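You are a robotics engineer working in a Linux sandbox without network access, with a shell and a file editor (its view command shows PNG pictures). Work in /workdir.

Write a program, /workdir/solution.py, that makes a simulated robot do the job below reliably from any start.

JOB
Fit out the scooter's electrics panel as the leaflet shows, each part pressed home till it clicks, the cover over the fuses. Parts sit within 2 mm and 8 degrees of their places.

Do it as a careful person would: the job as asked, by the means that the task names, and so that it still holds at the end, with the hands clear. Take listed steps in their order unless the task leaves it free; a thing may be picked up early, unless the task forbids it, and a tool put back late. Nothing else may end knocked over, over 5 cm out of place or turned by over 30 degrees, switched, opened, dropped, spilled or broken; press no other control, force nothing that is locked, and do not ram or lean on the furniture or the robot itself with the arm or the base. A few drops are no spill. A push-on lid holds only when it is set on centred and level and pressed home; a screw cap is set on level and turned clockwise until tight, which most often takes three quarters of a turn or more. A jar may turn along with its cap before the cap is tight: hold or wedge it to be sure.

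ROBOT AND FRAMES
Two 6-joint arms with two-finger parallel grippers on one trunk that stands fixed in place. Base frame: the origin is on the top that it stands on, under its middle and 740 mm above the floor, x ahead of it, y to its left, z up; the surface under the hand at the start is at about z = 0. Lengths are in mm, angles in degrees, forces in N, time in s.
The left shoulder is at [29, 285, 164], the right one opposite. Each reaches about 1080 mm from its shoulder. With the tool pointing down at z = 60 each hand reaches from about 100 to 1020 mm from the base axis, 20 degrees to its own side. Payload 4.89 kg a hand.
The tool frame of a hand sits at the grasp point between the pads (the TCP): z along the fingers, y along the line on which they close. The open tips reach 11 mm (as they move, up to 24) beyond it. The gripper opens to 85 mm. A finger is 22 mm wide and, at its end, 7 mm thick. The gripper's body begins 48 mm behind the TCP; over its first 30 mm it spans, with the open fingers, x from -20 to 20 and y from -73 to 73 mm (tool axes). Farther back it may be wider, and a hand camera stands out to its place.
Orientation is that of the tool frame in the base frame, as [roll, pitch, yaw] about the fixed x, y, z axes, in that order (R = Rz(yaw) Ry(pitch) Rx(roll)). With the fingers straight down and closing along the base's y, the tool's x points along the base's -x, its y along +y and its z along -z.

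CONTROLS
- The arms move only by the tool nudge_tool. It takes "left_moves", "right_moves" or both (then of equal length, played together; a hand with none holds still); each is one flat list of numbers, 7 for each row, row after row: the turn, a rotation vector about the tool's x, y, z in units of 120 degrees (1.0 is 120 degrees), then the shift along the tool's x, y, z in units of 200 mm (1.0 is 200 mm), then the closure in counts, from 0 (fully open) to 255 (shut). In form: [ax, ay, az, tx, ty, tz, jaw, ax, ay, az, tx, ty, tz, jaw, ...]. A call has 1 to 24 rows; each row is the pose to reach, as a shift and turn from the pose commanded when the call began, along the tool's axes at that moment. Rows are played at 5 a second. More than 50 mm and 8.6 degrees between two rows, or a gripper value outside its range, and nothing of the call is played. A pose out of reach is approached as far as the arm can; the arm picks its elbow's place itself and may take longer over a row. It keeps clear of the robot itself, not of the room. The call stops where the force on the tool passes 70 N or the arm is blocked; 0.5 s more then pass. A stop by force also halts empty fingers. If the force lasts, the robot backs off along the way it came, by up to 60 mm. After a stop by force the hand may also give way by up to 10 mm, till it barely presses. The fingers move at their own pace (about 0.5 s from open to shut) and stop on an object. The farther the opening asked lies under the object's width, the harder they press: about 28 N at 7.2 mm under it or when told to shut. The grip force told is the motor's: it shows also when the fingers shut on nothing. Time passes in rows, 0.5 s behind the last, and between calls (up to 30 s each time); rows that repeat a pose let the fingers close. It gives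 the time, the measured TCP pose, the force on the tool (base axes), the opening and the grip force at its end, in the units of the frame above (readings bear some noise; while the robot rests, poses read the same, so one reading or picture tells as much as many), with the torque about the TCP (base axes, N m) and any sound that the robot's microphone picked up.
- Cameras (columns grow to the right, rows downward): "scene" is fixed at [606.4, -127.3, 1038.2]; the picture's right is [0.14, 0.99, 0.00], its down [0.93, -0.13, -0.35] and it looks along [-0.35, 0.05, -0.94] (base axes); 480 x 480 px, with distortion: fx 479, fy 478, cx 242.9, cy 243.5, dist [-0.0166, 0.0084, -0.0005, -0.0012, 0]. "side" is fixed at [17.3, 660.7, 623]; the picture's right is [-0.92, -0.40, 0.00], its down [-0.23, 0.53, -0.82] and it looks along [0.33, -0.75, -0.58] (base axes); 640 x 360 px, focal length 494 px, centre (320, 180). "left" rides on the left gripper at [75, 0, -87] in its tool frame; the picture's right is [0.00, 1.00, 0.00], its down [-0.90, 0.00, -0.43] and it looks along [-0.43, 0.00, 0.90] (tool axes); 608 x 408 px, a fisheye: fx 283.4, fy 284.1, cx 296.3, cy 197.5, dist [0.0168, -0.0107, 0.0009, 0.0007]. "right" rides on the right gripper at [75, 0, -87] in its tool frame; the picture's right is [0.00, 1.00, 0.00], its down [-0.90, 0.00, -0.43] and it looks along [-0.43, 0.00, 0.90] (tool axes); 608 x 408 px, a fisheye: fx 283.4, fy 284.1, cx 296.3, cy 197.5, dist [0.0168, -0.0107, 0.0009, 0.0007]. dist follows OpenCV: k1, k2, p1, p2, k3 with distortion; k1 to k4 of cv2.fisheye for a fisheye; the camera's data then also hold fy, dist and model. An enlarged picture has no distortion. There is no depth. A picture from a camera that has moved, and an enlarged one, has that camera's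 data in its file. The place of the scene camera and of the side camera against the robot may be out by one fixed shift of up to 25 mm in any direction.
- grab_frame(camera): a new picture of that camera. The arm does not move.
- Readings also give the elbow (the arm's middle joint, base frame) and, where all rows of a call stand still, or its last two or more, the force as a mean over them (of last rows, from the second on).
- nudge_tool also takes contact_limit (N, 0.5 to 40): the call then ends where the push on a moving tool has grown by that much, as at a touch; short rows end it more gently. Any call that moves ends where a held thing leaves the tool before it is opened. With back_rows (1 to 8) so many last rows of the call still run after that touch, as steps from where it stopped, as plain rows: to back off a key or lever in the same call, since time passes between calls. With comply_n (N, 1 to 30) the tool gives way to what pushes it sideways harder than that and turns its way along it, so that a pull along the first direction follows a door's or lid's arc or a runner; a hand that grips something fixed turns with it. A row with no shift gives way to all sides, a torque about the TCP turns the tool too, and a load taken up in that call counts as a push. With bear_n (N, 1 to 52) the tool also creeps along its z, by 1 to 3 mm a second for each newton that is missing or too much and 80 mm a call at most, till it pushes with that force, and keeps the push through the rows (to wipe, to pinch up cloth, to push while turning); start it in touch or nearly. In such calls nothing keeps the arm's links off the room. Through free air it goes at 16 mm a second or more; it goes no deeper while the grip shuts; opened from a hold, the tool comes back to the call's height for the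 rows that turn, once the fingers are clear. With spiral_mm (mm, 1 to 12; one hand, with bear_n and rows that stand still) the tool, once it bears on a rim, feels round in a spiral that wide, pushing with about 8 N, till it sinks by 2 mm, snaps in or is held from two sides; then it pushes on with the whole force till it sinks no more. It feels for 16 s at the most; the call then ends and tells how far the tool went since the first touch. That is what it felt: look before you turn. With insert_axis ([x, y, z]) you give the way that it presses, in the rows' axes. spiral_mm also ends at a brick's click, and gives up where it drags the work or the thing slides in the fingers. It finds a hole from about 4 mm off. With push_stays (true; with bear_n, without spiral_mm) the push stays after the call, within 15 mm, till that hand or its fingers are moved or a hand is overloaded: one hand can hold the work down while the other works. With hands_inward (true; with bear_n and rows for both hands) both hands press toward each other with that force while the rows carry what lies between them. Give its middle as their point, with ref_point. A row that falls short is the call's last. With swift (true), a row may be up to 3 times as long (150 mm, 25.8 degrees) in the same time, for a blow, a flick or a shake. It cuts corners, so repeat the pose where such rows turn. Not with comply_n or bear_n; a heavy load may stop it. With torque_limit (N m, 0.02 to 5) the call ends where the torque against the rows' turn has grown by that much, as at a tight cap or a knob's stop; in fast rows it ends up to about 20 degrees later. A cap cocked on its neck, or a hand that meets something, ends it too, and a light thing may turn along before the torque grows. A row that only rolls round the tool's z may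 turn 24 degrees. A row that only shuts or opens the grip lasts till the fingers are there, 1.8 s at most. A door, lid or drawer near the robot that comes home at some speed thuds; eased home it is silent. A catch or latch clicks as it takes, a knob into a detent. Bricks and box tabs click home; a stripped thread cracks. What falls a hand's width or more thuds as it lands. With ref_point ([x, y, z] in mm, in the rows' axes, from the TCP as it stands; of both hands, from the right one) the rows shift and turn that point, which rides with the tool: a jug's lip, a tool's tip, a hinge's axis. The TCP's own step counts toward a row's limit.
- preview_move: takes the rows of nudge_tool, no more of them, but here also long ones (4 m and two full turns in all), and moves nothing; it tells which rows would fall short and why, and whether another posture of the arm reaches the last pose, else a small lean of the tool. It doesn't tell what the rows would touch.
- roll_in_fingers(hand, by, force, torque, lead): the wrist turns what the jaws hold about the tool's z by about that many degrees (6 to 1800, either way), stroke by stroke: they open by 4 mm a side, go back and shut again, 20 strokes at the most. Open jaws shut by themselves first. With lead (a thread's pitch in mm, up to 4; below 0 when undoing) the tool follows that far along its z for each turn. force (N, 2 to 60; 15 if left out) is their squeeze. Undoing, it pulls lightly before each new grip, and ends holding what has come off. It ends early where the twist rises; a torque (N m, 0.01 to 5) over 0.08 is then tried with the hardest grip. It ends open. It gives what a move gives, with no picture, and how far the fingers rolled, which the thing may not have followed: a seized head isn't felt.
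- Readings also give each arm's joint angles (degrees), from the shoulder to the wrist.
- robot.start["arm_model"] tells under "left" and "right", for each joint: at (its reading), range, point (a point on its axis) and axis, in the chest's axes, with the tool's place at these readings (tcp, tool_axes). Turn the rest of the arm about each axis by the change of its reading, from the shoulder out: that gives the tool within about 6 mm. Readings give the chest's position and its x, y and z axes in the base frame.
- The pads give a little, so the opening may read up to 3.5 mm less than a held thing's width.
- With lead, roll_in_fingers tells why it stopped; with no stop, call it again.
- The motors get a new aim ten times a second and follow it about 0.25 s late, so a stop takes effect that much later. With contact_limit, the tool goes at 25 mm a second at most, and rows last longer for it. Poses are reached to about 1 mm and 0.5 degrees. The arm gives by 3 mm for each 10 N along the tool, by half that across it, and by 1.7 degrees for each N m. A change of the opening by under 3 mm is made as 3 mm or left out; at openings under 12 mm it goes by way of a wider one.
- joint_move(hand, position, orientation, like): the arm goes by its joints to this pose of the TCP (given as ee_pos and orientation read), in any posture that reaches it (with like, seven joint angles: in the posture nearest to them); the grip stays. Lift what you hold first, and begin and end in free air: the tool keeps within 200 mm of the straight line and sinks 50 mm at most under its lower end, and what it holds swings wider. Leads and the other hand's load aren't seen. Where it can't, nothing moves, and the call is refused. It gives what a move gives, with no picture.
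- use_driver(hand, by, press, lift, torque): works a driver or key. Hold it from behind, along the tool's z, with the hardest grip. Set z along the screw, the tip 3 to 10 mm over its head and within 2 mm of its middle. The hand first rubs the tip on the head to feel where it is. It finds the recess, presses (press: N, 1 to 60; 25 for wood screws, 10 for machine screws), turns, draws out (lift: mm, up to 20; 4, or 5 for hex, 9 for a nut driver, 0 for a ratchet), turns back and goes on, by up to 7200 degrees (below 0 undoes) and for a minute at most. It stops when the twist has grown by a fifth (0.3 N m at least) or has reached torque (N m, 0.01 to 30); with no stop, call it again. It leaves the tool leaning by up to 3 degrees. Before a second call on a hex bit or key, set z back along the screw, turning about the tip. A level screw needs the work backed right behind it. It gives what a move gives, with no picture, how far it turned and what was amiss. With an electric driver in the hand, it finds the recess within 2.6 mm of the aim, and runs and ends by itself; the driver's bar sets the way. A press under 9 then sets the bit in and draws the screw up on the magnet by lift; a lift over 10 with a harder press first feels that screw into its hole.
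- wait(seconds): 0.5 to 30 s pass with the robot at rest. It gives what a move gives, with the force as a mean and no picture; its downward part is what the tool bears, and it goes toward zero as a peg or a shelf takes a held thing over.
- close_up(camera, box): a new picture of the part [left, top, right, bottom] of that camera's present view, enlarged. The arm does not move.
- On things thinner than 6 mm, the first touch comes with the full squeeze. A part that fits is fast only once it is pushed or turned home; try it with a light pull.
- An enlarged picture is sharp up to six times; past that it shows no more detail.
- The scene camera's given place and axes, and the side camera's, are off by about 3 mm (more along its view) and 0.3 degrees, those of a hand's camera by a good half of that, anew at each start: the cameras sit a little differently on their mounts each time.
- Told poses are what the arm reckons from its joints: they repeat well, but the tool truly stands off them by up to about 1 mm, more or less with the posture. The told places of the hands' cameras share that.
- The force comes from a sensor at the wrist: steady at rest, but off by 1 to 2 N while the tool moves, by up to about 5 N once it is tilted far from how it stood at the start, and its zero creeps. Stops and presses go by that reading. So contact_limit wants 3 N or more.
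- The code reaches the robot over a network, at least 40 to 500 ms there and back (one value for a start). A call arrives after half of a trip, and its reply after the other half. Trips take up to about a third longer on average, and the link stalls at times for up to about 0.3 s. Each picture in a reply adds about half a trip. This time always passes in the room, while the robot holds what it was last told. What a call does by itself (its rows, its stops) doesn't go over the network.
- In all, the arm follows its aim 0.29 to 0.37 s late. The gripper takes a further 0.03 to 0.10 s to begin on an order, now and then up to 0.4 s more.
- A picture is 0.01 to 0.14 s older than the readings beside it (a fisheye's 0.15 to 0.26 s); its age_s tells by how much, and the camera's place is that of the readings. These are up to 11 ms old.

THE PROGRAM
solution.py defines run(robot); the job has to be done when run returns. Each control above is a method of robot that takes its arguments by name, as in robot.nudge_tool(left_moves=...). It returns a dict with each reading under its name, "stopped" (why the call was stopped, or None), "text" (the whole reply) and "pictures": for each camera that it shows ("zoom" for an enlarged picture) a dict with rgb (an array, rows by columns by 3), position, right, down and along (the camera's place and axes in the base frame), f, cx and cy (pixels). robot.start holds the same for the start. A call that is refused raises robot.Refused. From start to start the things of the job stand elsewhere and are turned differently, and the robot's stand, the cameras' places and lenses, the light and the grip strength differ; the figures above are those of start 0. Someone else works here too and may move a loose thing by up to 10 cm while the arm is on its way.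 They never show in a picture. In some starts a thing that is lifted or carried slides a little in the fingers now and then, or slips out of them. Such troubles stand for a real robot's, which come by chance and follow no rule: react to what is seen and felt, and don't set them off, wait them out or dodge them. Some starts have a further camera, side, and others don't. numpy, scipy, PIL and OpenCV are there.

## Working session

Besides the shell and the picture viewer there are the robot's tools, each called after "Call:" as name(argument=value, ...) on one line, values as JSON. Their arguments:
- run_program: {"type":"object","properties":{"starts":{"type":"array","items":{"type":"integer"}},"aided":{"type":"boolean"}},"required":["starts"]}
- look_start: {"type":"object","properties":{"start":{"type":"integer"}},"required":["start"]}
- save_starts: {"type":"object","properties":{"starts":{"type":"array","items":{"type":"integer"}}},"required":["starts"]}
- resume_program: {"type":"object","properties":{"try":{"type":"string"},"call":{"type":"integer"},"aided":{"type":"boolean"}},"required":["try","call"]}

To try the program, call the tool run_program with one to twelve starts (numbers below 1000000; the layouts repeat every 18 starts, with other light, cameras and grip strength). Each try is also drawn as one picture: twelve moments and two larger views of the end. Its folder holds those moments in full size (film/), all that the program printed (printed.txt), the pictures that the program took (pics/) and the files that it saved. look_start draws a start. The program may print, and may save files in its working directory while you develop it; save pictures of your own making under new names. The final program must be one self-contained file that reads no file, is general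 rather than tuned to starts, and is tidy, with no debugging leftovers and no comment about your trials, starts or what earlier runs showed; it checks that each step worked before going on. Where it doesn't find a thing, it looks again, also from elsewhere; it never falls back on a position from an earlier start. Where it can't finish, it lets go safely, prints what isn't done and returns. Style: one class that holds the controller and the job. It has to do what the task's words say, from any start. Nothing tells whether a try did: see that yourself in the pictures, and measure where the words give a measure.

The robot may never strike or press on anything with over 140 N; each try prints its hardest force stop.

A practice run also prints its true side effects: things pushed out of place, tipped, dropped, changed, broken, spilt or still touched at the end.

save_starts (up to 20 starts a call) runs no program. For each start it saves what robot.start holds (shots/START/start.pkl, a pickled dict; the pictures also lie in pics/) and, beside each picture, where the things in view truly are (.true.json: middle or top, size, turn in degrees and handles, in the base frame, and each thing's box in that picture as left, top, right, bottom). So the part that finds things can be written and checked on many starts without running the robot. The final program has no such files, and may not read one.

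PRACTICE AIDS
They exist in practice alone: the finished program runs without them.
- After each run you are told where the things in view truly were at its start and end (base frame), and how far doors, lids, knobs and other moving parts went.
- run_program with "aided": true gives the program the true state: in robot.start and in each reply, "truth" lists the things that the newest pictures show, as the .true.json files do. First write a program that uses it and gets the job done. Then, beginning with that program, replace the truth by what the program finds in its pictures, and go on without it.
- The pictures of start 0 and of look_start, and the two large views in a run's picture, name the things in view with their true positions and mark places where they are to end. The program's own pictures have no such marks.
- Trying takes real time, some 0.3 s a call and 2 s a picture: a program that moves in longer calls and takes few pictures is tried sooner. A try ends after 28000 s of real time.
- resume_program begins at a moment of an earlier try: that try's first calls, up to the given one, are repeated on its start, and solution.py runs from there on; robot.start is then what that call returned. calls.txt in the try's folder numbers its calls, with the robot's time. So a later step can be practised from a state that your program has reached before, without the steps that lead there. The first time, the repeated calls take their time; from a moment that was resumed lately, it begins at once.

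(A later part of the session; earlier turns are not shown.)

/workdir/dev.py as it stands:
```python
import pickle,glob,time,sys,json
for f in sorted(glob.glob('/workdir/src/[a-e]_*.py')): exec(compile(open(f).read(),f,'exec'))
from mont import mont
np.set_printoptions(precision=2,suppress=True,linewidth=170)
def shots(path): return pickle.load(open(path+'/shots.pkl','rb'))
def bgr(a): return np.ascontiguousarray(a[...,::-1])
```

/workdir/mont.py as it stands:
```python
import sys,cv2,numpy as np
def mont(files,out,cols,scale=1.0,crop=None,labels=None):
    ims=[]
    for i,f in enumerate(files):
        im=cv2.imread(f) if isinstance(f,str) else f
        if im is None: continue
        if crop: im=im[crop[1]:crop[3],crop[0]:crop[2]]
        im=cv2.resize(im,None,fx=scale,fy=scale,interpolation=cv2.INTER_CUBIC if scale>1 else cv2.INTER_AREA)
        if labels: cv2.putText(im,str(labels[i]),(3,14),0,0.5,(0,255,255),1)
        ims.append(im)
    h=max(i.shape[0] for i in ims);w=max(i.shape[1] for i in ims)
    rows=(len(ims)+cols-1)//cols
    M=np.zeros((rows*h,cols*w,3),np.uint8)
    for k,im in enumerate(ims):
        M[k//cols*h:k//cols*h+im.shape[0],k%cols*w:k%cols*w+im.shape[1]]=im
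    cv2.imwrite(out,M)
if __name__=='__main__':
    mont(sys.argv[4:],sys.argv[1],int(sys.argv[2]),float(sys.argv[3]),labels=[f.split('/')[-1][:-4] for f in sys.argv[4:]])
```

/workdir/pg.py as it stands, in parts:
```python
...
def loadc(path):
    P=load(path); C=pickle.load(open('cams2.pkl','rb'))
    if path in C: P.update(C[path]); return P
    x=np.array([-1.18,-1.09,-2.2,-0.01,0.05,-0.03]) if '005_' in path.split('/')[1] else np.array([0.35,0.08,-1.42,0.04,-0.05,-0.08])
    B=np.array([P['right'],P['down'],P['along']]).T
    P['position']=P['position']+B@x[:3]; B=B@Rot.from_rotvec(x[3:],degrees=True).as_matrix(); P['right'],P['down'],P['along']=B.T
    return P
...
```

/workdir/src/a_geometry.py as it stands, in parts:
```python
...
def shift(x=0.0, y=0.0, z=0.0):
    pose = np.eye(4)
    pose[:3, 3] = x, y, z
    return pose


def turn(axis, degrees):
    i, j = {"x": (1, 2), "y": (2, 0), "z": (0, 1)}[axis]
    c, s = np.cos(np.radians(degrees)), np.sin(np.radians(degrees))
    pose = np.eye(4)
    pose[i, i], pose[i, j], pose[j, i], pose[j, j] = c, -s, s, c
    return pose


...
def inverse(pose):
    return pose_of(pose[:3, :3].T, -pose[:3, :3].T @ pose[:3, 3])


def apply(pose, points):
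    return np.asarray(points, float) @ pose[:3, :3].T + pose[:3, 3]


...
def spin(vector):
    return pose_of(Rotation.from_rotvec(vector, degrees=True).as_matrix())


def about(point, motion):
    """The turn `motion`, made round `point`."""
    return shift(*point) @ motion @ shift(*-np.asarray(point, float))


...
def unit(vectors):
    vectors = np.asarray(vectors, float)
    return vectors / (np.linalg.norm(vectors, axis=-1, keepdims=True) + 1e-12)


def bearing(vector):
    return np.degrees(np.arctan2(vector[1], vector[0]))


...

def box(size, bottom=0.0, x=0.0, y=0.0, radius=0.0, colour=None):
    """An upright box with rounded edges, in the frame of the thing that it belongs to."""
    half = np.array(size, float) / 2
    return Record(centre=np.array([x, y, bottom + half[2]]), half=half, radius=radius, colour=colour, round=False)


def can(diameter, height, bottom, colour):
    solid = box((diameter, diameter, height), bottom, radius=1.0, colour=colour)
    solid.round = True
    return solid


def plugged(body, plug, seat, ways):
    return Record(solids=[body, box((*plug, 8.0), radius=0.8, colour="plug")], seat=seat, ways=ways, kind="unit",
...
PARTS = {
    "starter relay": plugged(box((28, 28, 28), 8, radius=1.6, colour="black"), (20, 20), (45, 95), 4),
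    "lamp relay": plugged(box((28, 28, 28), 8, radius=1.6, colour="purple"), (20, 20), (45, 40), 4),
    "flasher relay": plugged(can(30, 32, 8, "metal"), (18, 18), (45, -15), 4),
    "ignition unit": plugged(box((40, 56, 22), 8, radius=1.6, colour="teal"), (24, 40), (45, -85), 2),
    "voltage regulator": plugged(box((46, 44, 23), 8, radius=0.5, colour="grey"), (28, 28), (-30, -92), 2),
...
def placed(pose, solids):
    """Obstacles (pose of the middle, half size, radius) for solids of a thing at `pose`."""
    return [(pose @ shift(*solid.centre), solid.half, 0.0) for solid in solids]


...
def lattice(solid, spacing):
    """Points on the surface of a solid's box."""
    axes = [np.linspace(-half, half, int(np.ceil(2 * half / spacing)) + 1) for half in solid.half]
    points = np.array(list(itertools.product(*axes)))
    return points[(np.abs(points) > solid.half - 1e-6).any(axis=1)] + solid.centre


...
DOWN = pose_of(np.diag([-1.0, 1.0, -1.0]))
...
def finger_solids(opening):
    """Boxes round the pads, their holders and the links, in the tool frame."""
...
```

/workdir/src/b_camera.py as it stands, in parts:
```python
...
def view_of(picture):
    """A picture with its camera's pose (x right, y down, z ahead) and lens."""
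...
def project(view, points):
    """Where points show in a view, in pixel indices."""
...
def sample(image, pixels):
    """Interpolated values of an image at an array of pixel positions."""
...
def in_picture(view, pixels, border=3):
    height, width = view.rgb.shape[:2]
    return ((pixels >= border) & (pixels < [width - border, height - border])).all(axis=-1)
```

View /workdir/v/a.png

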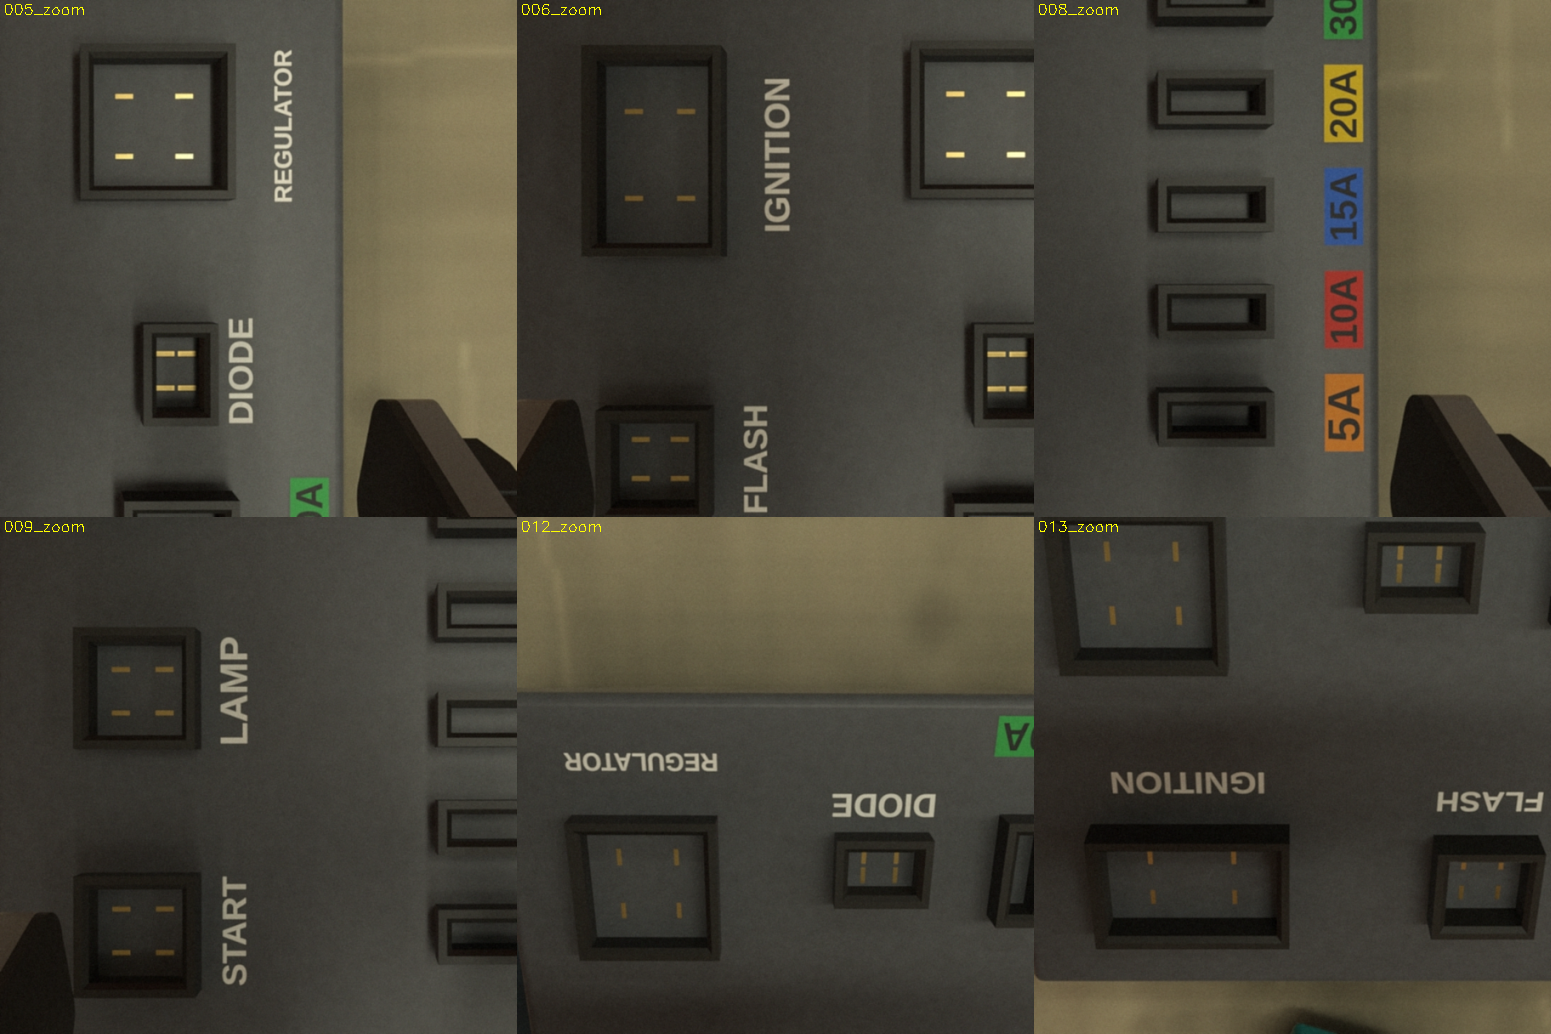

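```bash
cd /workdir && cat > src/c_fit.py <<'E'


# ---------------------------------------------------------------- fitting models to pictures


def edges_of(solid):
    """Rows of: a point on an edge's core line, its direction, and the normals of the two faces that meet there."""
    if not hasattr(solid, "edges"):
        core, axes, rows = solid.half - solid.radius, np.eye(3), []
        if solid.round:
            for angle, up in itertools.product(np.arange(0, 360, 9.0), (-axes[2], axes[2])):
                out, along = turn("z", angle)[:3, :2].T
                rows.append((out * core[0] + up * core[2], along, out, up))
        else:
            for k, a, b in itertools.product(range(3), (-1, 1), (-1, 1)):
                first, second = a * axes[k - 1], b * axes[k - 2]
                count = int(3.5 * np.sqrt(core[k])) if core[k] > 0.5 else 0
                for share in (np.arange(count) * 2 + 1 - count) / max(count, 1):
                    rows.append(((first + second + share * axes[k]) * core, axes[k], first, second))
        solid.edges = np.array(rows)
    return solid.edges


def hidden(points, eye, obstacles, margin=0.0):
    """Tells which points have an obstacle, grown by `margin`, between them and the eye."""
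    if not obstacles:
        return np.zeros(len(points), bool)
    poses = np.array([obstacle[0] for obstacle in obstacles])
    half = np.maximum(np.array([obstacle[1] + obstacle[2] for obstacle in obstacles]) + margin, 0)[:, None]
    start = (points[None] - poses[:, None, :3, 3]) @ poses[:, :3, :3]
    way = (eye - points) @ poses[:, :3, :3] + 1e-9
    near, far = (-np.sign(way) * half - start) / way, (np.sign(way) * half - start) / way
    return (np.maximum(near.max(axis=2), 0) < np.minimum(far.min(axis=2), 1)).any(axis=0)


def cores(solids):
    """Obstacles that lie just inside the solids."""
    obstacles = []
    for solid in solids:
        half = solid.half - 0.3 * solid.radius - 0.1
        if solid.round:
            obstacles += [(shift(*solid.centre) @ turn("z", angle), half * [0.97, 0.24, 1], 0.0)
                          for angle in np.arange(0, 180, 22.5)]
        elif half.min() > 0 and not solid.hollow:
            obstacles.append((shift(*solid.centre), half, 0.0))
    return obstacles


def outline(view, solids, pose, blinds=()):
    """The visible edges of a thing: points, their pixels, normals in the picture and weights."""
    eye, pieces = apply(inverse(pose), view.pose[:3, 3]), []
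    for solid in solids:
        rows = edges_of(solid)
        if solid.round:
            towards = eye - solid.centre
            aside = np.degrees(np.arccos(min(1.0, solid.half[0] / np.hypot(*towards[:2]))))
            core = solid.half - solid.radius
            frames = [turn("z", bearing(towards) + side * aside)[:3, :3] @ np.diag([1, -side, 1]) for side in (-1, 1)]
            flanks = [(f @ [core[0], 0, z], f[:, 2], f @ [0.7, 0.7, 0], f @ [0.7, -0.7, 0])
                      for f in frames for z in np.linspace(-core[2], core[2], 16)]
            rows = np.concatenate([rows, np.array(flanks)])
        points, along, first, second = rows[:, 0] + solid.centre, rows[:, 1], rows[:, 2], rows[:, 3]
        rays = unit(eye - points)
        facing = np.array([(rays * first).sum(axis=1), (rays * second).sum(axis=1)])
        rim = facing.min(axis=0) <= 0
        across = unit(np.cross(along, rays))
        across *= np.sign((across * (first + second)).sum(axis=1, keepdims=True))
        points = points + solid.radius * np.where(rim[:, None], across, unit(first + second))
        weights = np.where(rim, 1.0, 0.5 * np.clip(facing.min(axis=0) * 4, 0, 1))
        pieces.append(np.column_stack([points, along, across, weights])[facing.max(axis=0) > 0])
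    rows = np.vstack(pieces)
    rows = rows[~hidden(rows[:, :3], eye, cores(solids))]
    points, along, across = apply(pose, rows[:, :3]), rows[:, 3:6] @ pose[:3, :3].T, rows[:, 6:9] @ pose[:3, :3].T
    pixels = project(view, points)
    step = project(view, points + along) - pixels
    normals = unit(step[:, ::-1] * [1, -1])
    normals *= np.sign(((project(view, points + across) - pixels) * normals).sum(axis=1, keepdims=True))
    keep = in_picture(view, pixels) & ~hidden(points, view.pose[:3, 3], [*view.hand, *blinds], 1.5)
    return Record(points=points[keep], pixels=pixels[keep], normals=normals[keep], weights=rows[keep, 9],
                  share=keep.mean() if len(keep) else 0.0)


def tones(view):
    """The picture as logarithms of brightness, redness and blueness, in which shadows change only the first."""
    if not hasattr(view, "tones"):
        red, green, blue = np.log(cv2.GaussianBlur(view.rgb.astype(np.float32), (0, 0), 0.8) + 12).transpose(2, 0, 1)
        view.tones = np.dstack([(red + green + blue) / 3, red - green, blue - green])
    return view.tones


def scale_at(view, point):
    """Pixels to the millimetre."""
    return view.focal[0] / np.linalg.norm(np.asarray(point) - view.pose[:3, 3])


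def edge_peaks(view, edges, reach):
    """Offsets (pixels) and strengths of the picture's edges within `reach` pixels across each model edge."""
    offsets = np.arange(-int(reach) - 3, int(reach) + 4.0)
    along = edges.normals[:, ::-1] * [1, -1]
    spots = (edges.pixels[:, None, None] + offsets[:, None, None] * edges.normals[:, None, None]
             + np.array([-2.0, 0, 2])[:, None] * along[:, None, None])
    profile = sample(tones(view), spots).mean(axis=2)
    slope = np.linalg.norm((profile[:, 2:] - profile[:, :-2]) * [1, 1.5, 1.5], axis=2)
    before, here, after = slope[:, :-2], slope[:, 1:-1], slope[:, 2:]
    fine = 0.5 * (before - after) / np.minimum(before - 2 * here + after, -1e-6)
    strength = np.where((here > before) & (here >= after), here ** 2 / (here ** 2 + 0.06 ** 2), 0)
    return offsets[2:-2] + np.clip(fine, -0.5, 0.5), strength


def fit(view, solids, pose, spread, axes=DOWN, blinds=(), reach=3.0):
    """Moves a thing till its edges lie on the picture's, from up to `reach` off.

    `spread` tells how far it may shift along and turn about `axes`. Gives the pose, a score from 0 to 1 and the share
    of the edges that is in view.
    """
    pivot, axes, spread = apply(pose, solids[0].centre), axes[:3, :3], np.array(spread, float) + 1e-4
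    scale, moved = scale_at(view, pivot), np.zeros(6)
    finest = max(1.0, 0.25 * scale)
    for width in np.geomspace(max(0.6 * reach * scale, finest), finest, 4):
        edges = outline(view, solids, pose, blinds)
        if len(edges.points) < 12:
            return Record(pose=pose, score=0.0, share=0.0)
        offsets, strength = edge_peaks(view, edges, 2.5 * width)
        slide = np.stack([((project(view, edges.points + axis) - edges.pixels) * edges.normals).sum(axis=1)
                          for axis in axes.T], axis=1)
        effect = np.hstack([slide, np.radians(np.cross((edges.points - pivot) @ axes, slide))])
        step = np.zeros(6)
        for _ in range(6):
            pull = strength * np.exp(-0.5 * ((offsets - (effect @ step)[:, None]) / width) ** 2)
            total = pull.sum(axis=1) + 1e-9
            weighted = effect.T * edges.weights * total / (total + 0.3) / (2 * width) ** 2
            step = np.linalg.solve(weighted @ effect + np.diag(spread ** -2.0),
                                   weighted @ ((pull * offsets).sum(axis=1) / total) - moved / spread ** 2)
        moved += step
        pose = shift(*axes @ step[:3]) @ about(pivot, spin(axes @ step[3:])) @ pose
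        pivot = pivot + axes @ step[:3]
    return Record(pose=pose, score=np.average(pull.max(axis=1), weights=edges.weights + 1e-9), share=edges.share)


def edge_field(view, blur):
    """Blurred edge strength by direction: the picture's saturated structure tensor (xx, xy, yy)."""
    slopes = [cv2.Sobel(tones(view), cv2.CV_32F, *order) * np.float32([0.25, 0.37, 0.37]) for order in ((1, 0), (0, 1))]
    field = np.dstack([(slopes[i] * slopes[j]).sum(axis=2) for i, j in ((0, 0), (0, 1), (1, 1))])
    return cv2.GaussianBlur(field / (field[..., :1] + field[..., 2:] + 0.12 ** 2), (0, 0), blur)


def sweep(view, solids, poses, radius, step, blinds=()):
    """Slides each pose over the table by up to `radius`; gives the best place of each, the likeliest first."""
    middle = apply(poses[0], solids[0].centre)
    field = edge_field(view, max(0.7, 0.55 * step * scale_at(view, middle)))
    span = np.arange(-(radius // step), radius // step + 1) * step
    shifts = np.array([(x, y, 0) for x in span for y in span if np.hypot(x, y) <= radius])
    slides, results = project(view, middle + shifts) - project(view, middle), []
    for pose in poses:
        edges = outline(view, solids, pose, blinds)
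        if len(edges.points) >= 12:
            x, y = edges.normals.T
            across = np.column_stack([x * x - 0.4 * y * y, 2.8 * x * y, y * y - 0.4 * x * x]) * edges.weights[:, None]
            scores = np.einsum("spk,pk->s", sample(field, edges.pixels + slides[:, None]), across) / edges.weights.sum()
            results.append((scores.max(), shift(*shifts[scores.argmax()]) @ pose))
    return [pose for _, pose in sorted(results, key=lambda result: -result[0])]
E
python - <<'E'
import re
s=open('/workdir/src/a_geometry.py').read()
s=s.replace('''def box(size, bottom=0.0, x=0.0, y=0.0, radius=0.0, colour=None):
    """An upright box with rounded edges, in the frame of the thing that it belongs to."""
    half = np.array(size, float) / 2
    return Record(centre=np.array([x, y, bottom + half[2]]), half=half, radius=radius, colour=colour, round=False)


def can(diameter, height, bottom, colour):
    solid = box((diameter, diameter, height), bottom, radius=1.0, colour=colour)
    solid.round = True
    return solid


def plugged(body, plug, seat, ways):''','''def box(size, bottom=0.0, x=0.0, y=0.0, radius=0.0, colour=None, round=False, hollow=False):
    """An upright box (or cylinder) with rounded edges, in the frame of the thing that it belongs to."""
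    half = np.array(size, float) / 2
    return Record(centre=np.array([x, y, bottom + half[2]]), half=half, radius=radius, colour=colour, round=round,
                  hollow=hollow)


def plugged(body, plug, seat, ways):''')
s=s.replace('can(30, 32, 8, "metal")','box((30, 30, 32), 8, radius=0.5, colour="metal", round=True)')
open('/workdir/src/a_geometry.py','w').write(s)
E
cat >> dev.py <<'E'
def hand_blinds(tool,opening): 
    return placed(tool,finger_solids(opening)+[box((40,130,45),-93),box((75,75,60),-150)])
def prep(v):
    if isinstance(v.hand,str): v.name=v.hand; v.hand=hand_blinds(v.tool,v.opening)
    return v
def draw(v,solids,pose,blinds=(),im=None,col=(0,255,0),crop=None,size=300):
    im=bgr(v.rgb).copy() if im is None else im
    e=outline(v,solids,pose,blinds)
    if crop:
        c=project(v,apply(pose,solids[0].centre)); r=crop*scale_at(v,pose[:3,3]); k=size/2/r
        M=np.array([[k,0,size/2-k*c[0]],[0,k,size/2-k*c[1]]]); im=cv2.warpAffine(im,M,(size,size),flags=cv2.INTER_CUBIC); px=e.pixels*k+M[:,2]
    else: px=e.pixels
    for p,w in zip(px,e.weights): cv2.circle(im,tuple(np.round(p*16).astype(int)),14,col if w>.9 else (255,255,0),-1,cv2.LINE_AA,4)
    return im
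RUNS={int(p.split('start')[1]):p for p in glob.glob('/workdir/runs/00[67]_start*')}
E
cat > t3.py <<'E'
from dev import *
def rest(part,R):
    pts=np.vstack([lattice(s,100) for s in part.solids]); q=apply(R,pts); c=(q.min(0)+q.max(0))/2
    return shift(-c[0],-c[1],-q[:,2].min())@R
def hyps(n):
    p=PARTS[n]
    if p.kind=='fuse': return [turn('z',a)@rest(p,turn('x',90)) for a in range(0,360,10)]
    if n=='flasher relay': return [turn('z',a)@rest(p,turn('y',90))@turn('z',r) for a in range(0,360,10) for r in (0,45)]
    if 'relay' in n or 'diode' in n: return [turn('z',a)@rest(p,turn('y',90)) for a in range(0,360,10)]
    return [turn('z',a) for a in range(0,180,6)]
ims=[];out=[]
for k in map(int,sys.argv[1:]):
    for v in shots(RUNS[k]):
        if v.tag in PARTS:
            prep(v); t=v.truth[v.tag]; p=PARTS[v.tag]; t0=time.time()
            c=np.array(t['centre'])
            ps=sweep(v,p.solids,[shift(c[0]+4,c[1]-3)@h for h in hyps(v.tag)],10,1.5); t1=time.time()
            rs=[]
            for P in ps[:5]:
                ax=turn('z',bearing(P[:3,2]))
                rs.append(fit(v,p.solids,P,[5,5,0,30*(v.tag=='flasher relay'),0,10],ax,reach=2))
            r=max(rs,key=lambda r:r.score)
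            pts=np.vstack([lattice(s,100) for s in p.solids]); m=apply(r.pose,(pts.min(0)+pts.max(0))/2)
            im=draw(v,p.solids,r.pose,crop=max(t['size'])*.85,size=250); cv2.putText(im,'%d %.2f %s'%(k,r.score,np.round(m[:2]-c[:2],1)),(2,12),0,.45,(0,255,255)); ims.append(im)
print(t1-t0,time.time()-t1)
mont(ims,'v/a.png',6)
E
python t3.py 0 2
```

```text
0.07230067253112793 0.032363176345825195
```

View /workdir/v/a.png

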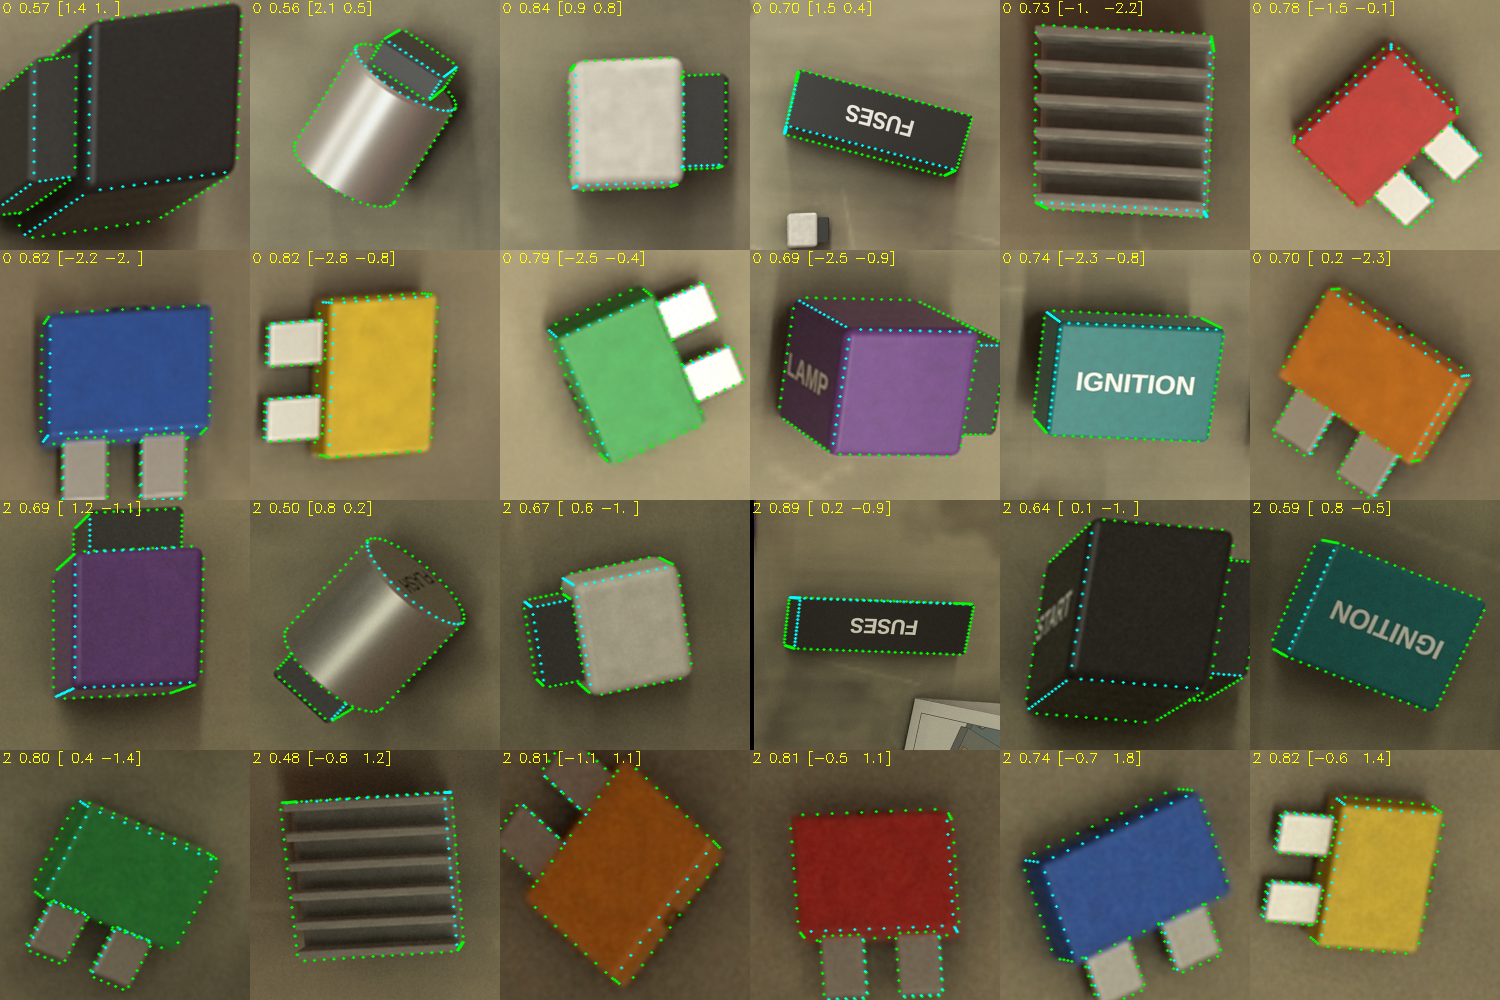

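```bash
cd /workdir && python mont.py v/a.png 3 0.85 runs/005_start2/pics/0{27,29,32,42,44,47}_zoom.png; ls runs/004_start2/pics | grep zoom.png | tr '\n' ' '; cat pg.py | head -40
```

```text
004_zoom.png 005_zoom.png 009_zoom.png 010_zoom.png 014_zoom.png 015_zoom.png 018_zoom.png 021_zoom.png 024_zoom.png 026_zoom.png 029_zoom.png 032_zoom.png 034_zoom.png 037_zoom.png 039_zoom.png 042_zoom.png import json,cv2,numpy as np
from lib0 import *
def load(path):
    P=json.load(open(path+'.json')); P['rgb']=cv2.imread(path+'.png')[...,::-1].copy()
    for k in('position','right','down','along'): P[k]=np.array(P[k],float)
    return P
def ortho(P,c,z,w,h,s,yaw=0):
    # picture right = -y, up = +x (as seen by the robot)
    u,v=np.meshgrid((np.arange(int(w*s))+.5)/s-w/2,(np.arange(int(h*s))+.5)/s-h/2)
    X=np.stack([-v,-u,0*u],-1).reshape(-1,3)@rz(yaw).T+[c[0],c[1],z]
    q=project(P,X).reshape(u.shape+(2,)).astype(np.float32)-.5
    return cv2.remap(P['rgb'],q[...,0],q[...,1],cv2.INTER_CUBIC)
def ray(P,u):
    x=(np.array(u,float)-[P['cx'],P['cy']])/[P['f'],P.get('fy',P['f'])]
    d=P['right']*x[0]+P['down']*x[1]+P['along']; return d/np.linalg.norm(d)
def tri(obs):
    A=np.zeros((3,3));b=np.zeros(3)
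    for P,u in obs:
        d=ray(P,u);M=np.eye(3)-np.outer(d,d);A+=M;b+=M@P['position']
    return np.linalg.solve(A,b)
def loadc(path):
    P=load(path); C=pickle.load(open('cams2.pkl','rb'))
    if path in C: P.update(C[path]); return P
    x=np.array([-1.18,-1.09,-2.2,-0.01,0.05,-0.03]) if '005_' in path.split('/')[1] else np.array([0.35,0.08,-1.42,0.04,-0.05,-0.08])
    B=np.array([P['right'],P['down'],P['along']]).T
    P['position']=P['position']+B@x[:3]; B=B@Rot.from_rotvec(x[3:],degrees=True).as_matrix(); P['right'],P['down'],P['along']=B.T
    return P
def grid(im,s,step=5,gain=1):
    im=np.clip(im.astype(float)*gain,0,255).astype(np.uint8)[...,::-1].copy(); h,w=im.shape[:2]
    for k in range(-60,61):
        L=14 if k%step==0 else 6
        x=int(round(w/2+k*s-.5)); y=int(round(h/2+k*s-.5))
        for yy in (0,h//2,h-1): cv2.line(im,(x,yy-L//2),(x,yy+L//2),(0,255,0),1)
        for xx in (0,w//2,w-1): cv2.line(im,(xx-L//2,y),(xx+L//2,y),(0,255,0),1)
    return im
def plane(P,c,eu,ev,w,h,s):
    u,v=np.meshgrid((np.arange(int(w*s))+.5)/s-w/2,(np.arange(int(h*s))+.5)/s-h/2)
    X=np.array(c,float)+u.reshape(-1,1)*np.array(eu,float)+v.reshape(-1,1)*np.array(ev,float)
    q=project(P,X).reshape(u.shape+(2,)).astype(np.float32)-.5
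    return cv2.remap(P['rgb'],q[...,0],q[...,1],cv2.INTER_CUBIC)
```

View /workdir/v/a.png

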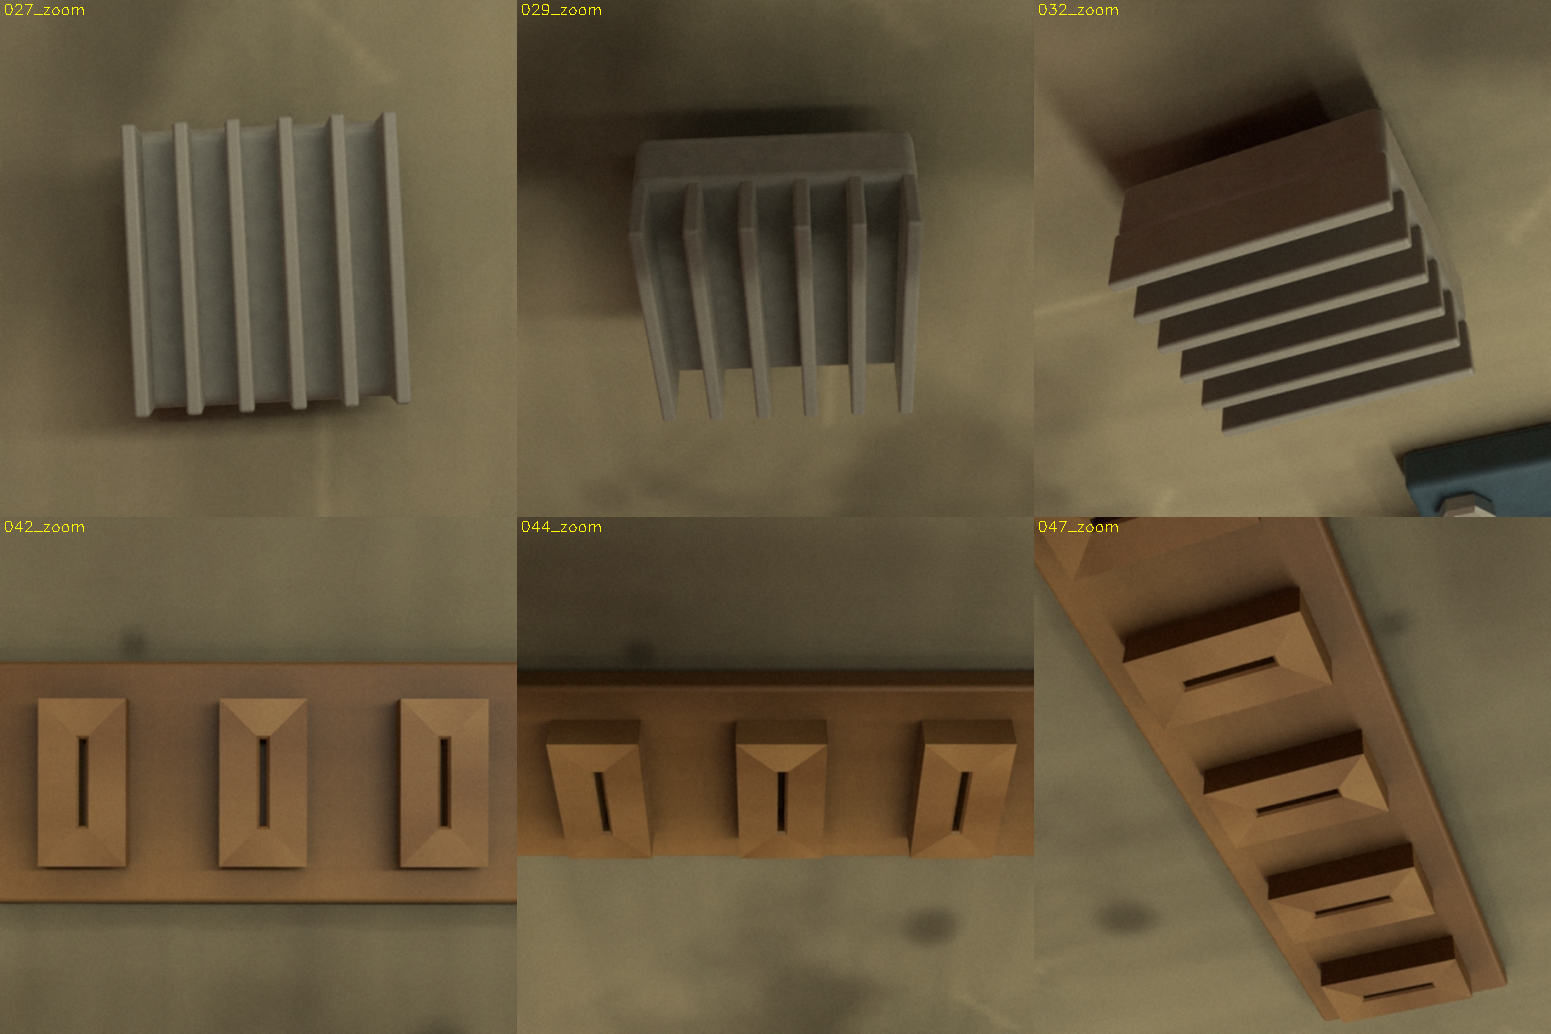

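```bash
cd /workdir && cat > t4.py <<'E'
from dev import *
import pg
def lv(path):
    v=view_of(pg.loadc(path)); v.hand=[]; return v
def rest(solids,R):
    pts=np.vstack([lattice(s,100) for s in solids]); q=apply(R,pts); c=(q.min(0)+q.max(0))/2
    return shift(-c[0],-c[1],-q[:,2].min())@R
def tune(make,p,views,pose,spread,crop,ims,steps=(0.8,0.4,0.2,0.1)):
    poses=[]
    for v in views:
        r=fit(v,make(**p),pose,spread,turn('z',bearing(pose[:3,2])),reach=3); poses.append(r.pose)
    def cost(p):
        s=make(**p); return np.mean([fit(v,s,P,[1,1,0.3,spread[3],0,1],turn('z',bearing(pose[:3,2])),reach=.8).score for v,P in zip(views,poses)])
    best=cost(p)
    for st in steps:
        for k in p:
            for sg in (1,-1):
                while True:
                    q=dict(p); q[k]=round(q[k]+sg*st,2)
                    c=cost(q) if q[k]>=0 else 0
                    if c>best+2e-4: best,p=c,q
                    else: break
    print(p,round(best,3))
    for v,P in zip(views,poses):
        r=fit(v,make(**p),P,[1,1,0.3,spread[3],0,1],turn('z',bearing(pose[:3,2])),reach=.8); print('  ',r.pose[:3,3],round(r.score,2),round(bearing(r.pose[:3,0]),1))
        ims.append(draw(v,make(**p),r.pose,crop=crop,size=380))
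R5='runs/005_start2/pics/%03d_zoom'; R4='runs/004_start2/pics/%03d_zoom'
if __name__=='__main__':
    ims=[]
    def reg(L,W,H,top,r,ft,fy,fr): return [box((L,W,H),8,radius=r),box((28,28,8),radius=.8)]+[box((L,ft,top-8-H+1),7+H,y=y,radius=fr) for y in np.linspace(-fy,fy,6)]
    tune(reg,dict(L=46,W=44,H=12,top=31,r=1.5,ft=2.2,fy=20.8,fr=.5),[lv(R5%i) for i in (27,29,32)],shift(416,-105)@turn('z',3),[3,3,0,0,0,3],38,ims)
    def blk(L,W,H,fl,fw,top,pitch,sl,sw,sz): return [box((W,L,H),radius=.5)]+[box((fl,fw,top-H),H,y=k*pitch,hollow=True) for k in range(-2,3)]+[box((sl,sw,0),sz,y=k*pitch) for k in range(-2,3)]
    tune(blk,dict(L=160,W=44,H=4,fl=29.6,fw=15.6,top=11,pitch=32,sl=16,sw=1.8,sz=8),[lv(R5%i) for i in (42,44,47)],shift(290,-140),[3,3,0,0,0,3],55,ims)
    def fus(W,T,H,r,bw,bx,bl): return [box((W,T,H),7,radius=r)]+[box((bw,.8,bl),7-bl,x=x) for x in(-bx,bx)]
    s=fus(19,5,13,.7,5.2,4.6,7)
    vs=[lv(R5%i) for i in (34,37,39)]
    P=sweep(vs[0],s,[shift(418,-215)@turn('z',a)@rest(s,turn('x',90)) for a in range(0,360,5)],5,1)[0]
    tune(fus,dict(W=19,T=5,H=13,r=.7,bw=5.2,bx=4.6,bl=7),vs,P,[3,3,0,0,0,3],17,ims,(.4,.2,.1))
    def rel(W,H,r,pw,pr): return [box((W,W,H),8,radius=r),box((pw,pw,8),radius=pr)]
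    s=rel(28,28,1.6,20,.8); vs=[lv(R4%i) for i in (26,29,32)]
    P=sweep(vs[0],s,[shift(438,449)@turn('z',a)@rest(s,turn('y',90)) for a in range(0,360,5)],5,1)[0]
    tune(rel,dict(W=28,H=28,r=1.6,pw=20,pr=.8),vs,P,[3,3,0,0,0,3],30,ims,(.4,.2,.1))
    mont(ims,'v/a.png',4)
E
time python t4.py
```

```text
{'L': 46.1, 'W': 44.2, 'H': 12.1, 'top': 30.3, 'r': 0.7, 'ft': 2.4, 'fy': 20.6, 'fr': 0.3} 0.747
   [ 415.96 -104.95   -0.07] 0.82 2.9
   [ 416.72 -104.93    0.36] 0.68 2.9
   [ 416.12 -103.73   -0.04] 0.75 2.8
{'L': 163.4, 'W': 44.1, 'H': 4.8, 'fl': 29.9, 'fw': 15.6, 'top': 11, 'pitch': 32.2, 'sl': 15.6, 'sw': 2.0, 'sz': 8.2} 0.696
   [ 290.29 -139.95    0.2 ] 0.8 -0.1
   [ 290.51 -139.96    0.08] 0.65 0.1
   [ 290.16 -138.98   -0.21] 0.64 -0.0
{'W': 19.2, 'T': 5.5, 'H': 13, 'r': 0.7, 'bw': 5.1, 'bx': 4.6, 'bl': 6.5} 0.914
   [ 418.36 -204.77    2.49] 0.96 1.8
   [ 418.72 -204.6     2.51] 0.87 0.9
   [ 418.26 -204.3     2.49] 0.91 1.3
{'W': 28, 'H': 28, 'r': 1.8, 'pw': 20.4, 'pr': 0.7} 0.834
   [438.16 466.35  13.93] 0.79 -66.9
   [438.39 465.85  14.03] 0.82 60.6
   [438.23 467.23  14.01] 0.89 62.6
real	0m11.657s
user	0m11.655s
sys	0m0.089s
```

View /workdir/v/a.png

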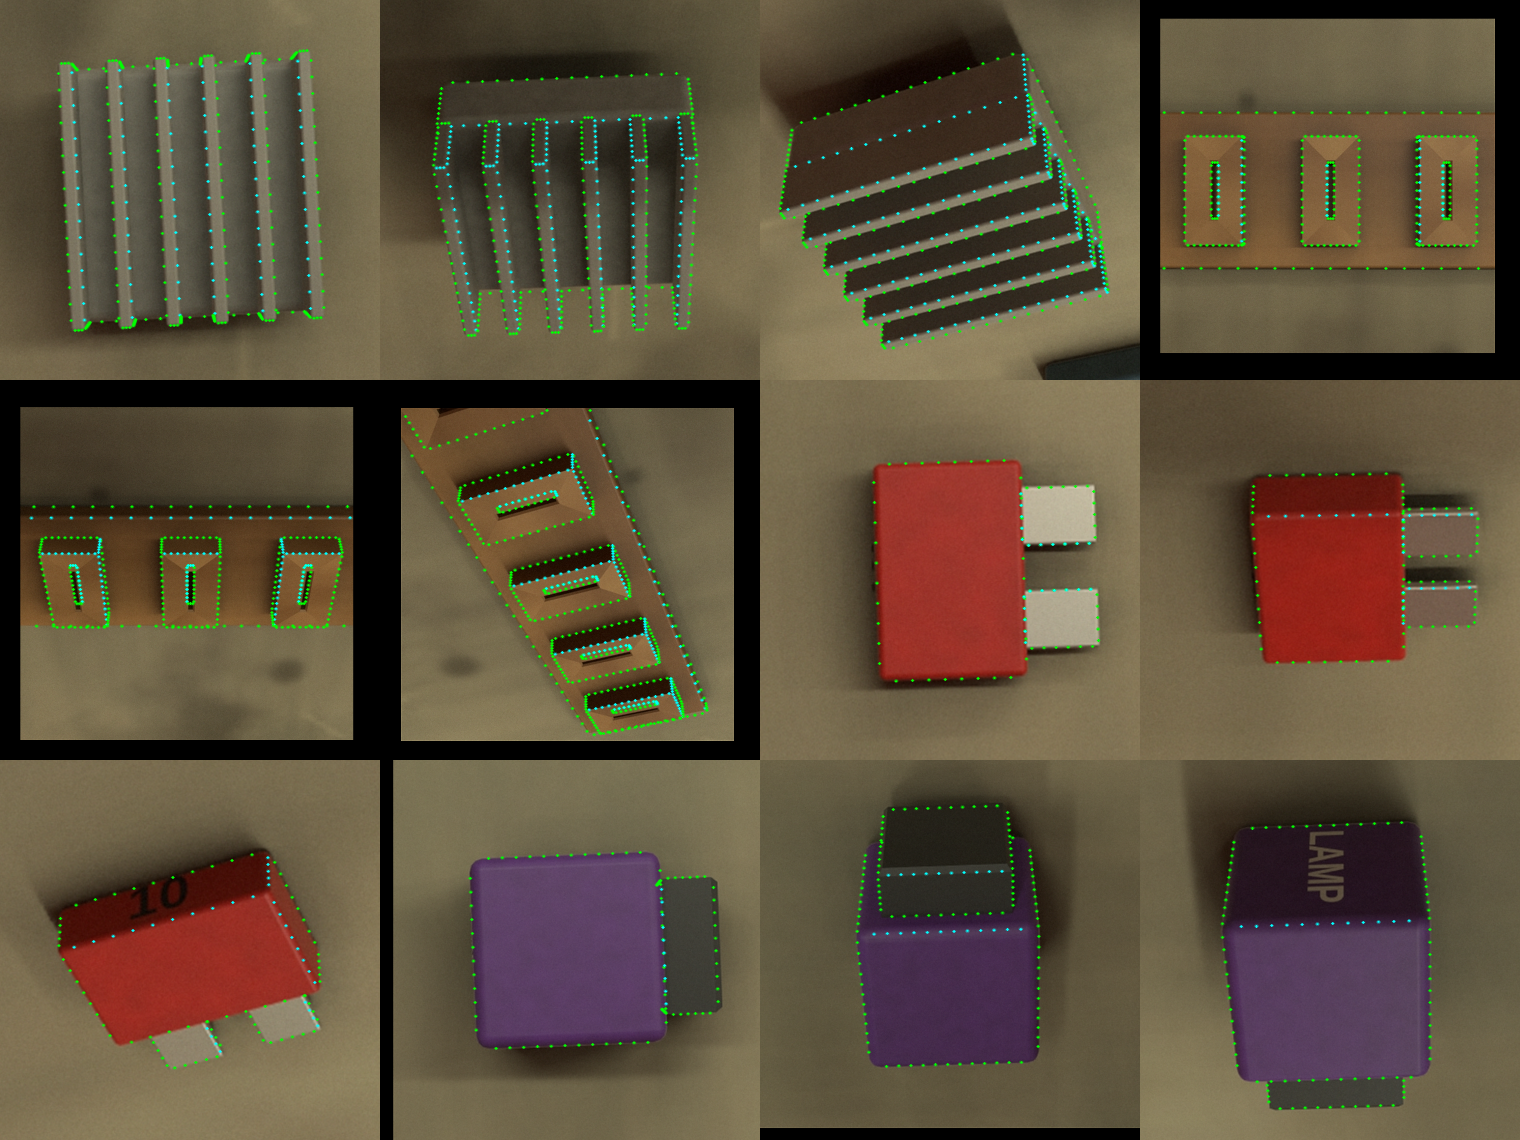

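```bash
cd /workdir && cat > t5.py <<'E'
from t4 import *
ims=[]
def blk(L,W,H,fl,fw,top,pitch,sl,sw,sz): return [box((W,L,H),radius=.5)]+[box((fl,fw,top-H),H,y=k*pitch,hollow=True) for k in range(-2,3)]+[box((sl,sw,0),sz,y=k*pitch) for k in range(-2,3)]
tune(blk,dict(L=160,W=44,H=4.5,fl=29.6,fw=15.6,top=11,pitch=32,sl=16,sw=1.8,sz=6.5),[lv(R5%i) for i in (44,47)],shift(290,-140),[3,3,0,0,0,3],55,ims,(.4,.2,.1))
def rel(L,W,H,r,pl,pw,pr): return [box((L,W,H),8,radius=r),box((pl,pw,8),radius=pr)]
s=rel(16,22,20,1.6,10,16,.8); vs=[lv(R4%i) for i in (21,24)]
P=sweep(vs[0],s,[shift(443,345)@turn('z',a)@rest(s,turn('y',90)) for a in range(0,360,5)],5,1)[0]
tune(rel,dict(L=16,W=22,H=20.5,r=1.6,pl=10,pw=16,pr=.8),vs,P,[3,3,0,0,0,3],22,ims,(.4,.2,.1))
s=rel(40,56,22,1.6,24,40,.8); vs=[lv(R5%i) for i in (49,52)]
P=sweep(vs[0],s,[shift(500,79)@turn('z',a) for a in range(0,180,3)],5,1)[0]
tune(rel,dict(L=40,W=56,H=22,r=1.6,pl=24,pw=40,pr=.8),vs,P,[3,3,0,0,0,3],42,ims,(.4,.2,.1))
def fl(D,H,r,pw,pr): return [box((D,D,H),8,radius=r,round=True),box((pw,pw,8),radius=pr)]
s=fl(30,32,.5,18,.8); vs=[lv(R4%i) for i in (34,37,39)]
P=sweep(vs[0],s,[shift(222,332)@turn('z',a)@rest(s,turn('y',90))@turn('z',r) for a in range(0,360,5) for r in (0,22,45,67)],5,1)[0]
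tune(fl,dict(D=30,H=32,r=.5,pw=18,pr=.8),vs,P,[3,3,0,20,0,3],30,ims,(.4,.2,.1))
def pan(r,top,lw,lh,lx,so,sh,pl,pw):
    S=[box((146,254,top),radius=r)]
    for p in PARTS.values():
        if p.socket: S.append(box((p.socket[0]+so,p.socket[1]+so,sh),top,*p.seat,hollow=True))
        if p.kind=='fuse': S.append(box((lh,lw,0),top+.2,-lx,p.seat[1]))
        if p.kind=='unit': S+=[box((pl,pw,0),top+.3,p.seat[0]+a*p.socket[0]/4,p.seat[1]+b*p.socket[1]/4) for a in (-1,1) for b in (-1,1)]
    return S
tune(pan,dict(r=2,top=24,lw=18,lh=9,lx=66,so=6.8,sh=8,pl=4,pw=1.2),[lv(R5%i) for i in (5,6,8,9,12,13,15,16,19,20,22,23)],shift(360,130),[3,3,0,0,0,1],None,[],(.4,.2,.1))
mont(ims,'v/a.png',4)
E
time python t5.py
```

```text
{'L': 159.2, 'W': 44.0, 'H': 4.8, 'fl': 29.9, 'fw': 15.6, 'top': 11, 'pitch': 32.2, 'sl': 15.9, 'sw': 2.6, 'sz': 6.5} 0.634
   [ 290.45 -139.98    0.13] 0.63 0.0
   [ 290.13 -139.1    -0.14] 0.63 -0.0
{'L': 15.4, 'W': 21.9, 'H': 20.0, 'r': 1.2, 'pl': 11.0, 'pw': 16.7, 'pr': 1.2} 0.801
   [429.64 341.67   8.03] 0.82 -177.6
   [429.65 342.27   8.04] 0.79 106.3
{'L': 39.8, 'W': 55.9, 'H': 22.4, 'r': 2.0, 'pl': 24, 'pw': 40, 'pr': 0.8} 0.959
   [500.32  78.66  -0.03] 0.98 69.1
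   [500.23  79.51   0.05] 0.93 69.1
{'D': 30.2, 'H': 32.1, 'r': 1.0, 'pw': 18.4, 'pr': 0.9} 0.688
   [207.48 318.33  14.98] 0.61 -28.4
   [207.85 318.11  15.03] 0.76 -50.4
   [208.44 318.18  14.96] 0.69 135.0
{'r': 2.6, 'top': 24.7, 'lw': 18.1, 'lh': 9.1, 'lx': 66.1, 'so': 6.9, 'sh': 8.2, 'pl': 4.2, 'pw': 1.3} 0.789
   [360.17 129.86   0.12] 0.85 0.0
   [360.28 129.84   0.19] 0.86 -0.0
   [360.34 130.3    0.09] 0.78 0.0
   [360.33 130.22   0.19] 0.76 0.0
   [360.2  129.83   0.05] 0.85 -0.1
   [360.08 129.85  -0.01] 0.83 0.0
   [360.12 130.24   0.17] 0.85 -0.0
   [360.2  130.24   0.04] 0.73 -0.0
   [360.2  129.55  -0.08] 0.7 -0.0
   [360.2  129.56  -0.15] 0.72 -0.0
   [360.14 130.01   0.13] 0.78 -0.0
   [360.12 130.05   0.03] 0.73 -0.2
real	0m30.950s
user	0m30.804s
sys	0m0.109s
```

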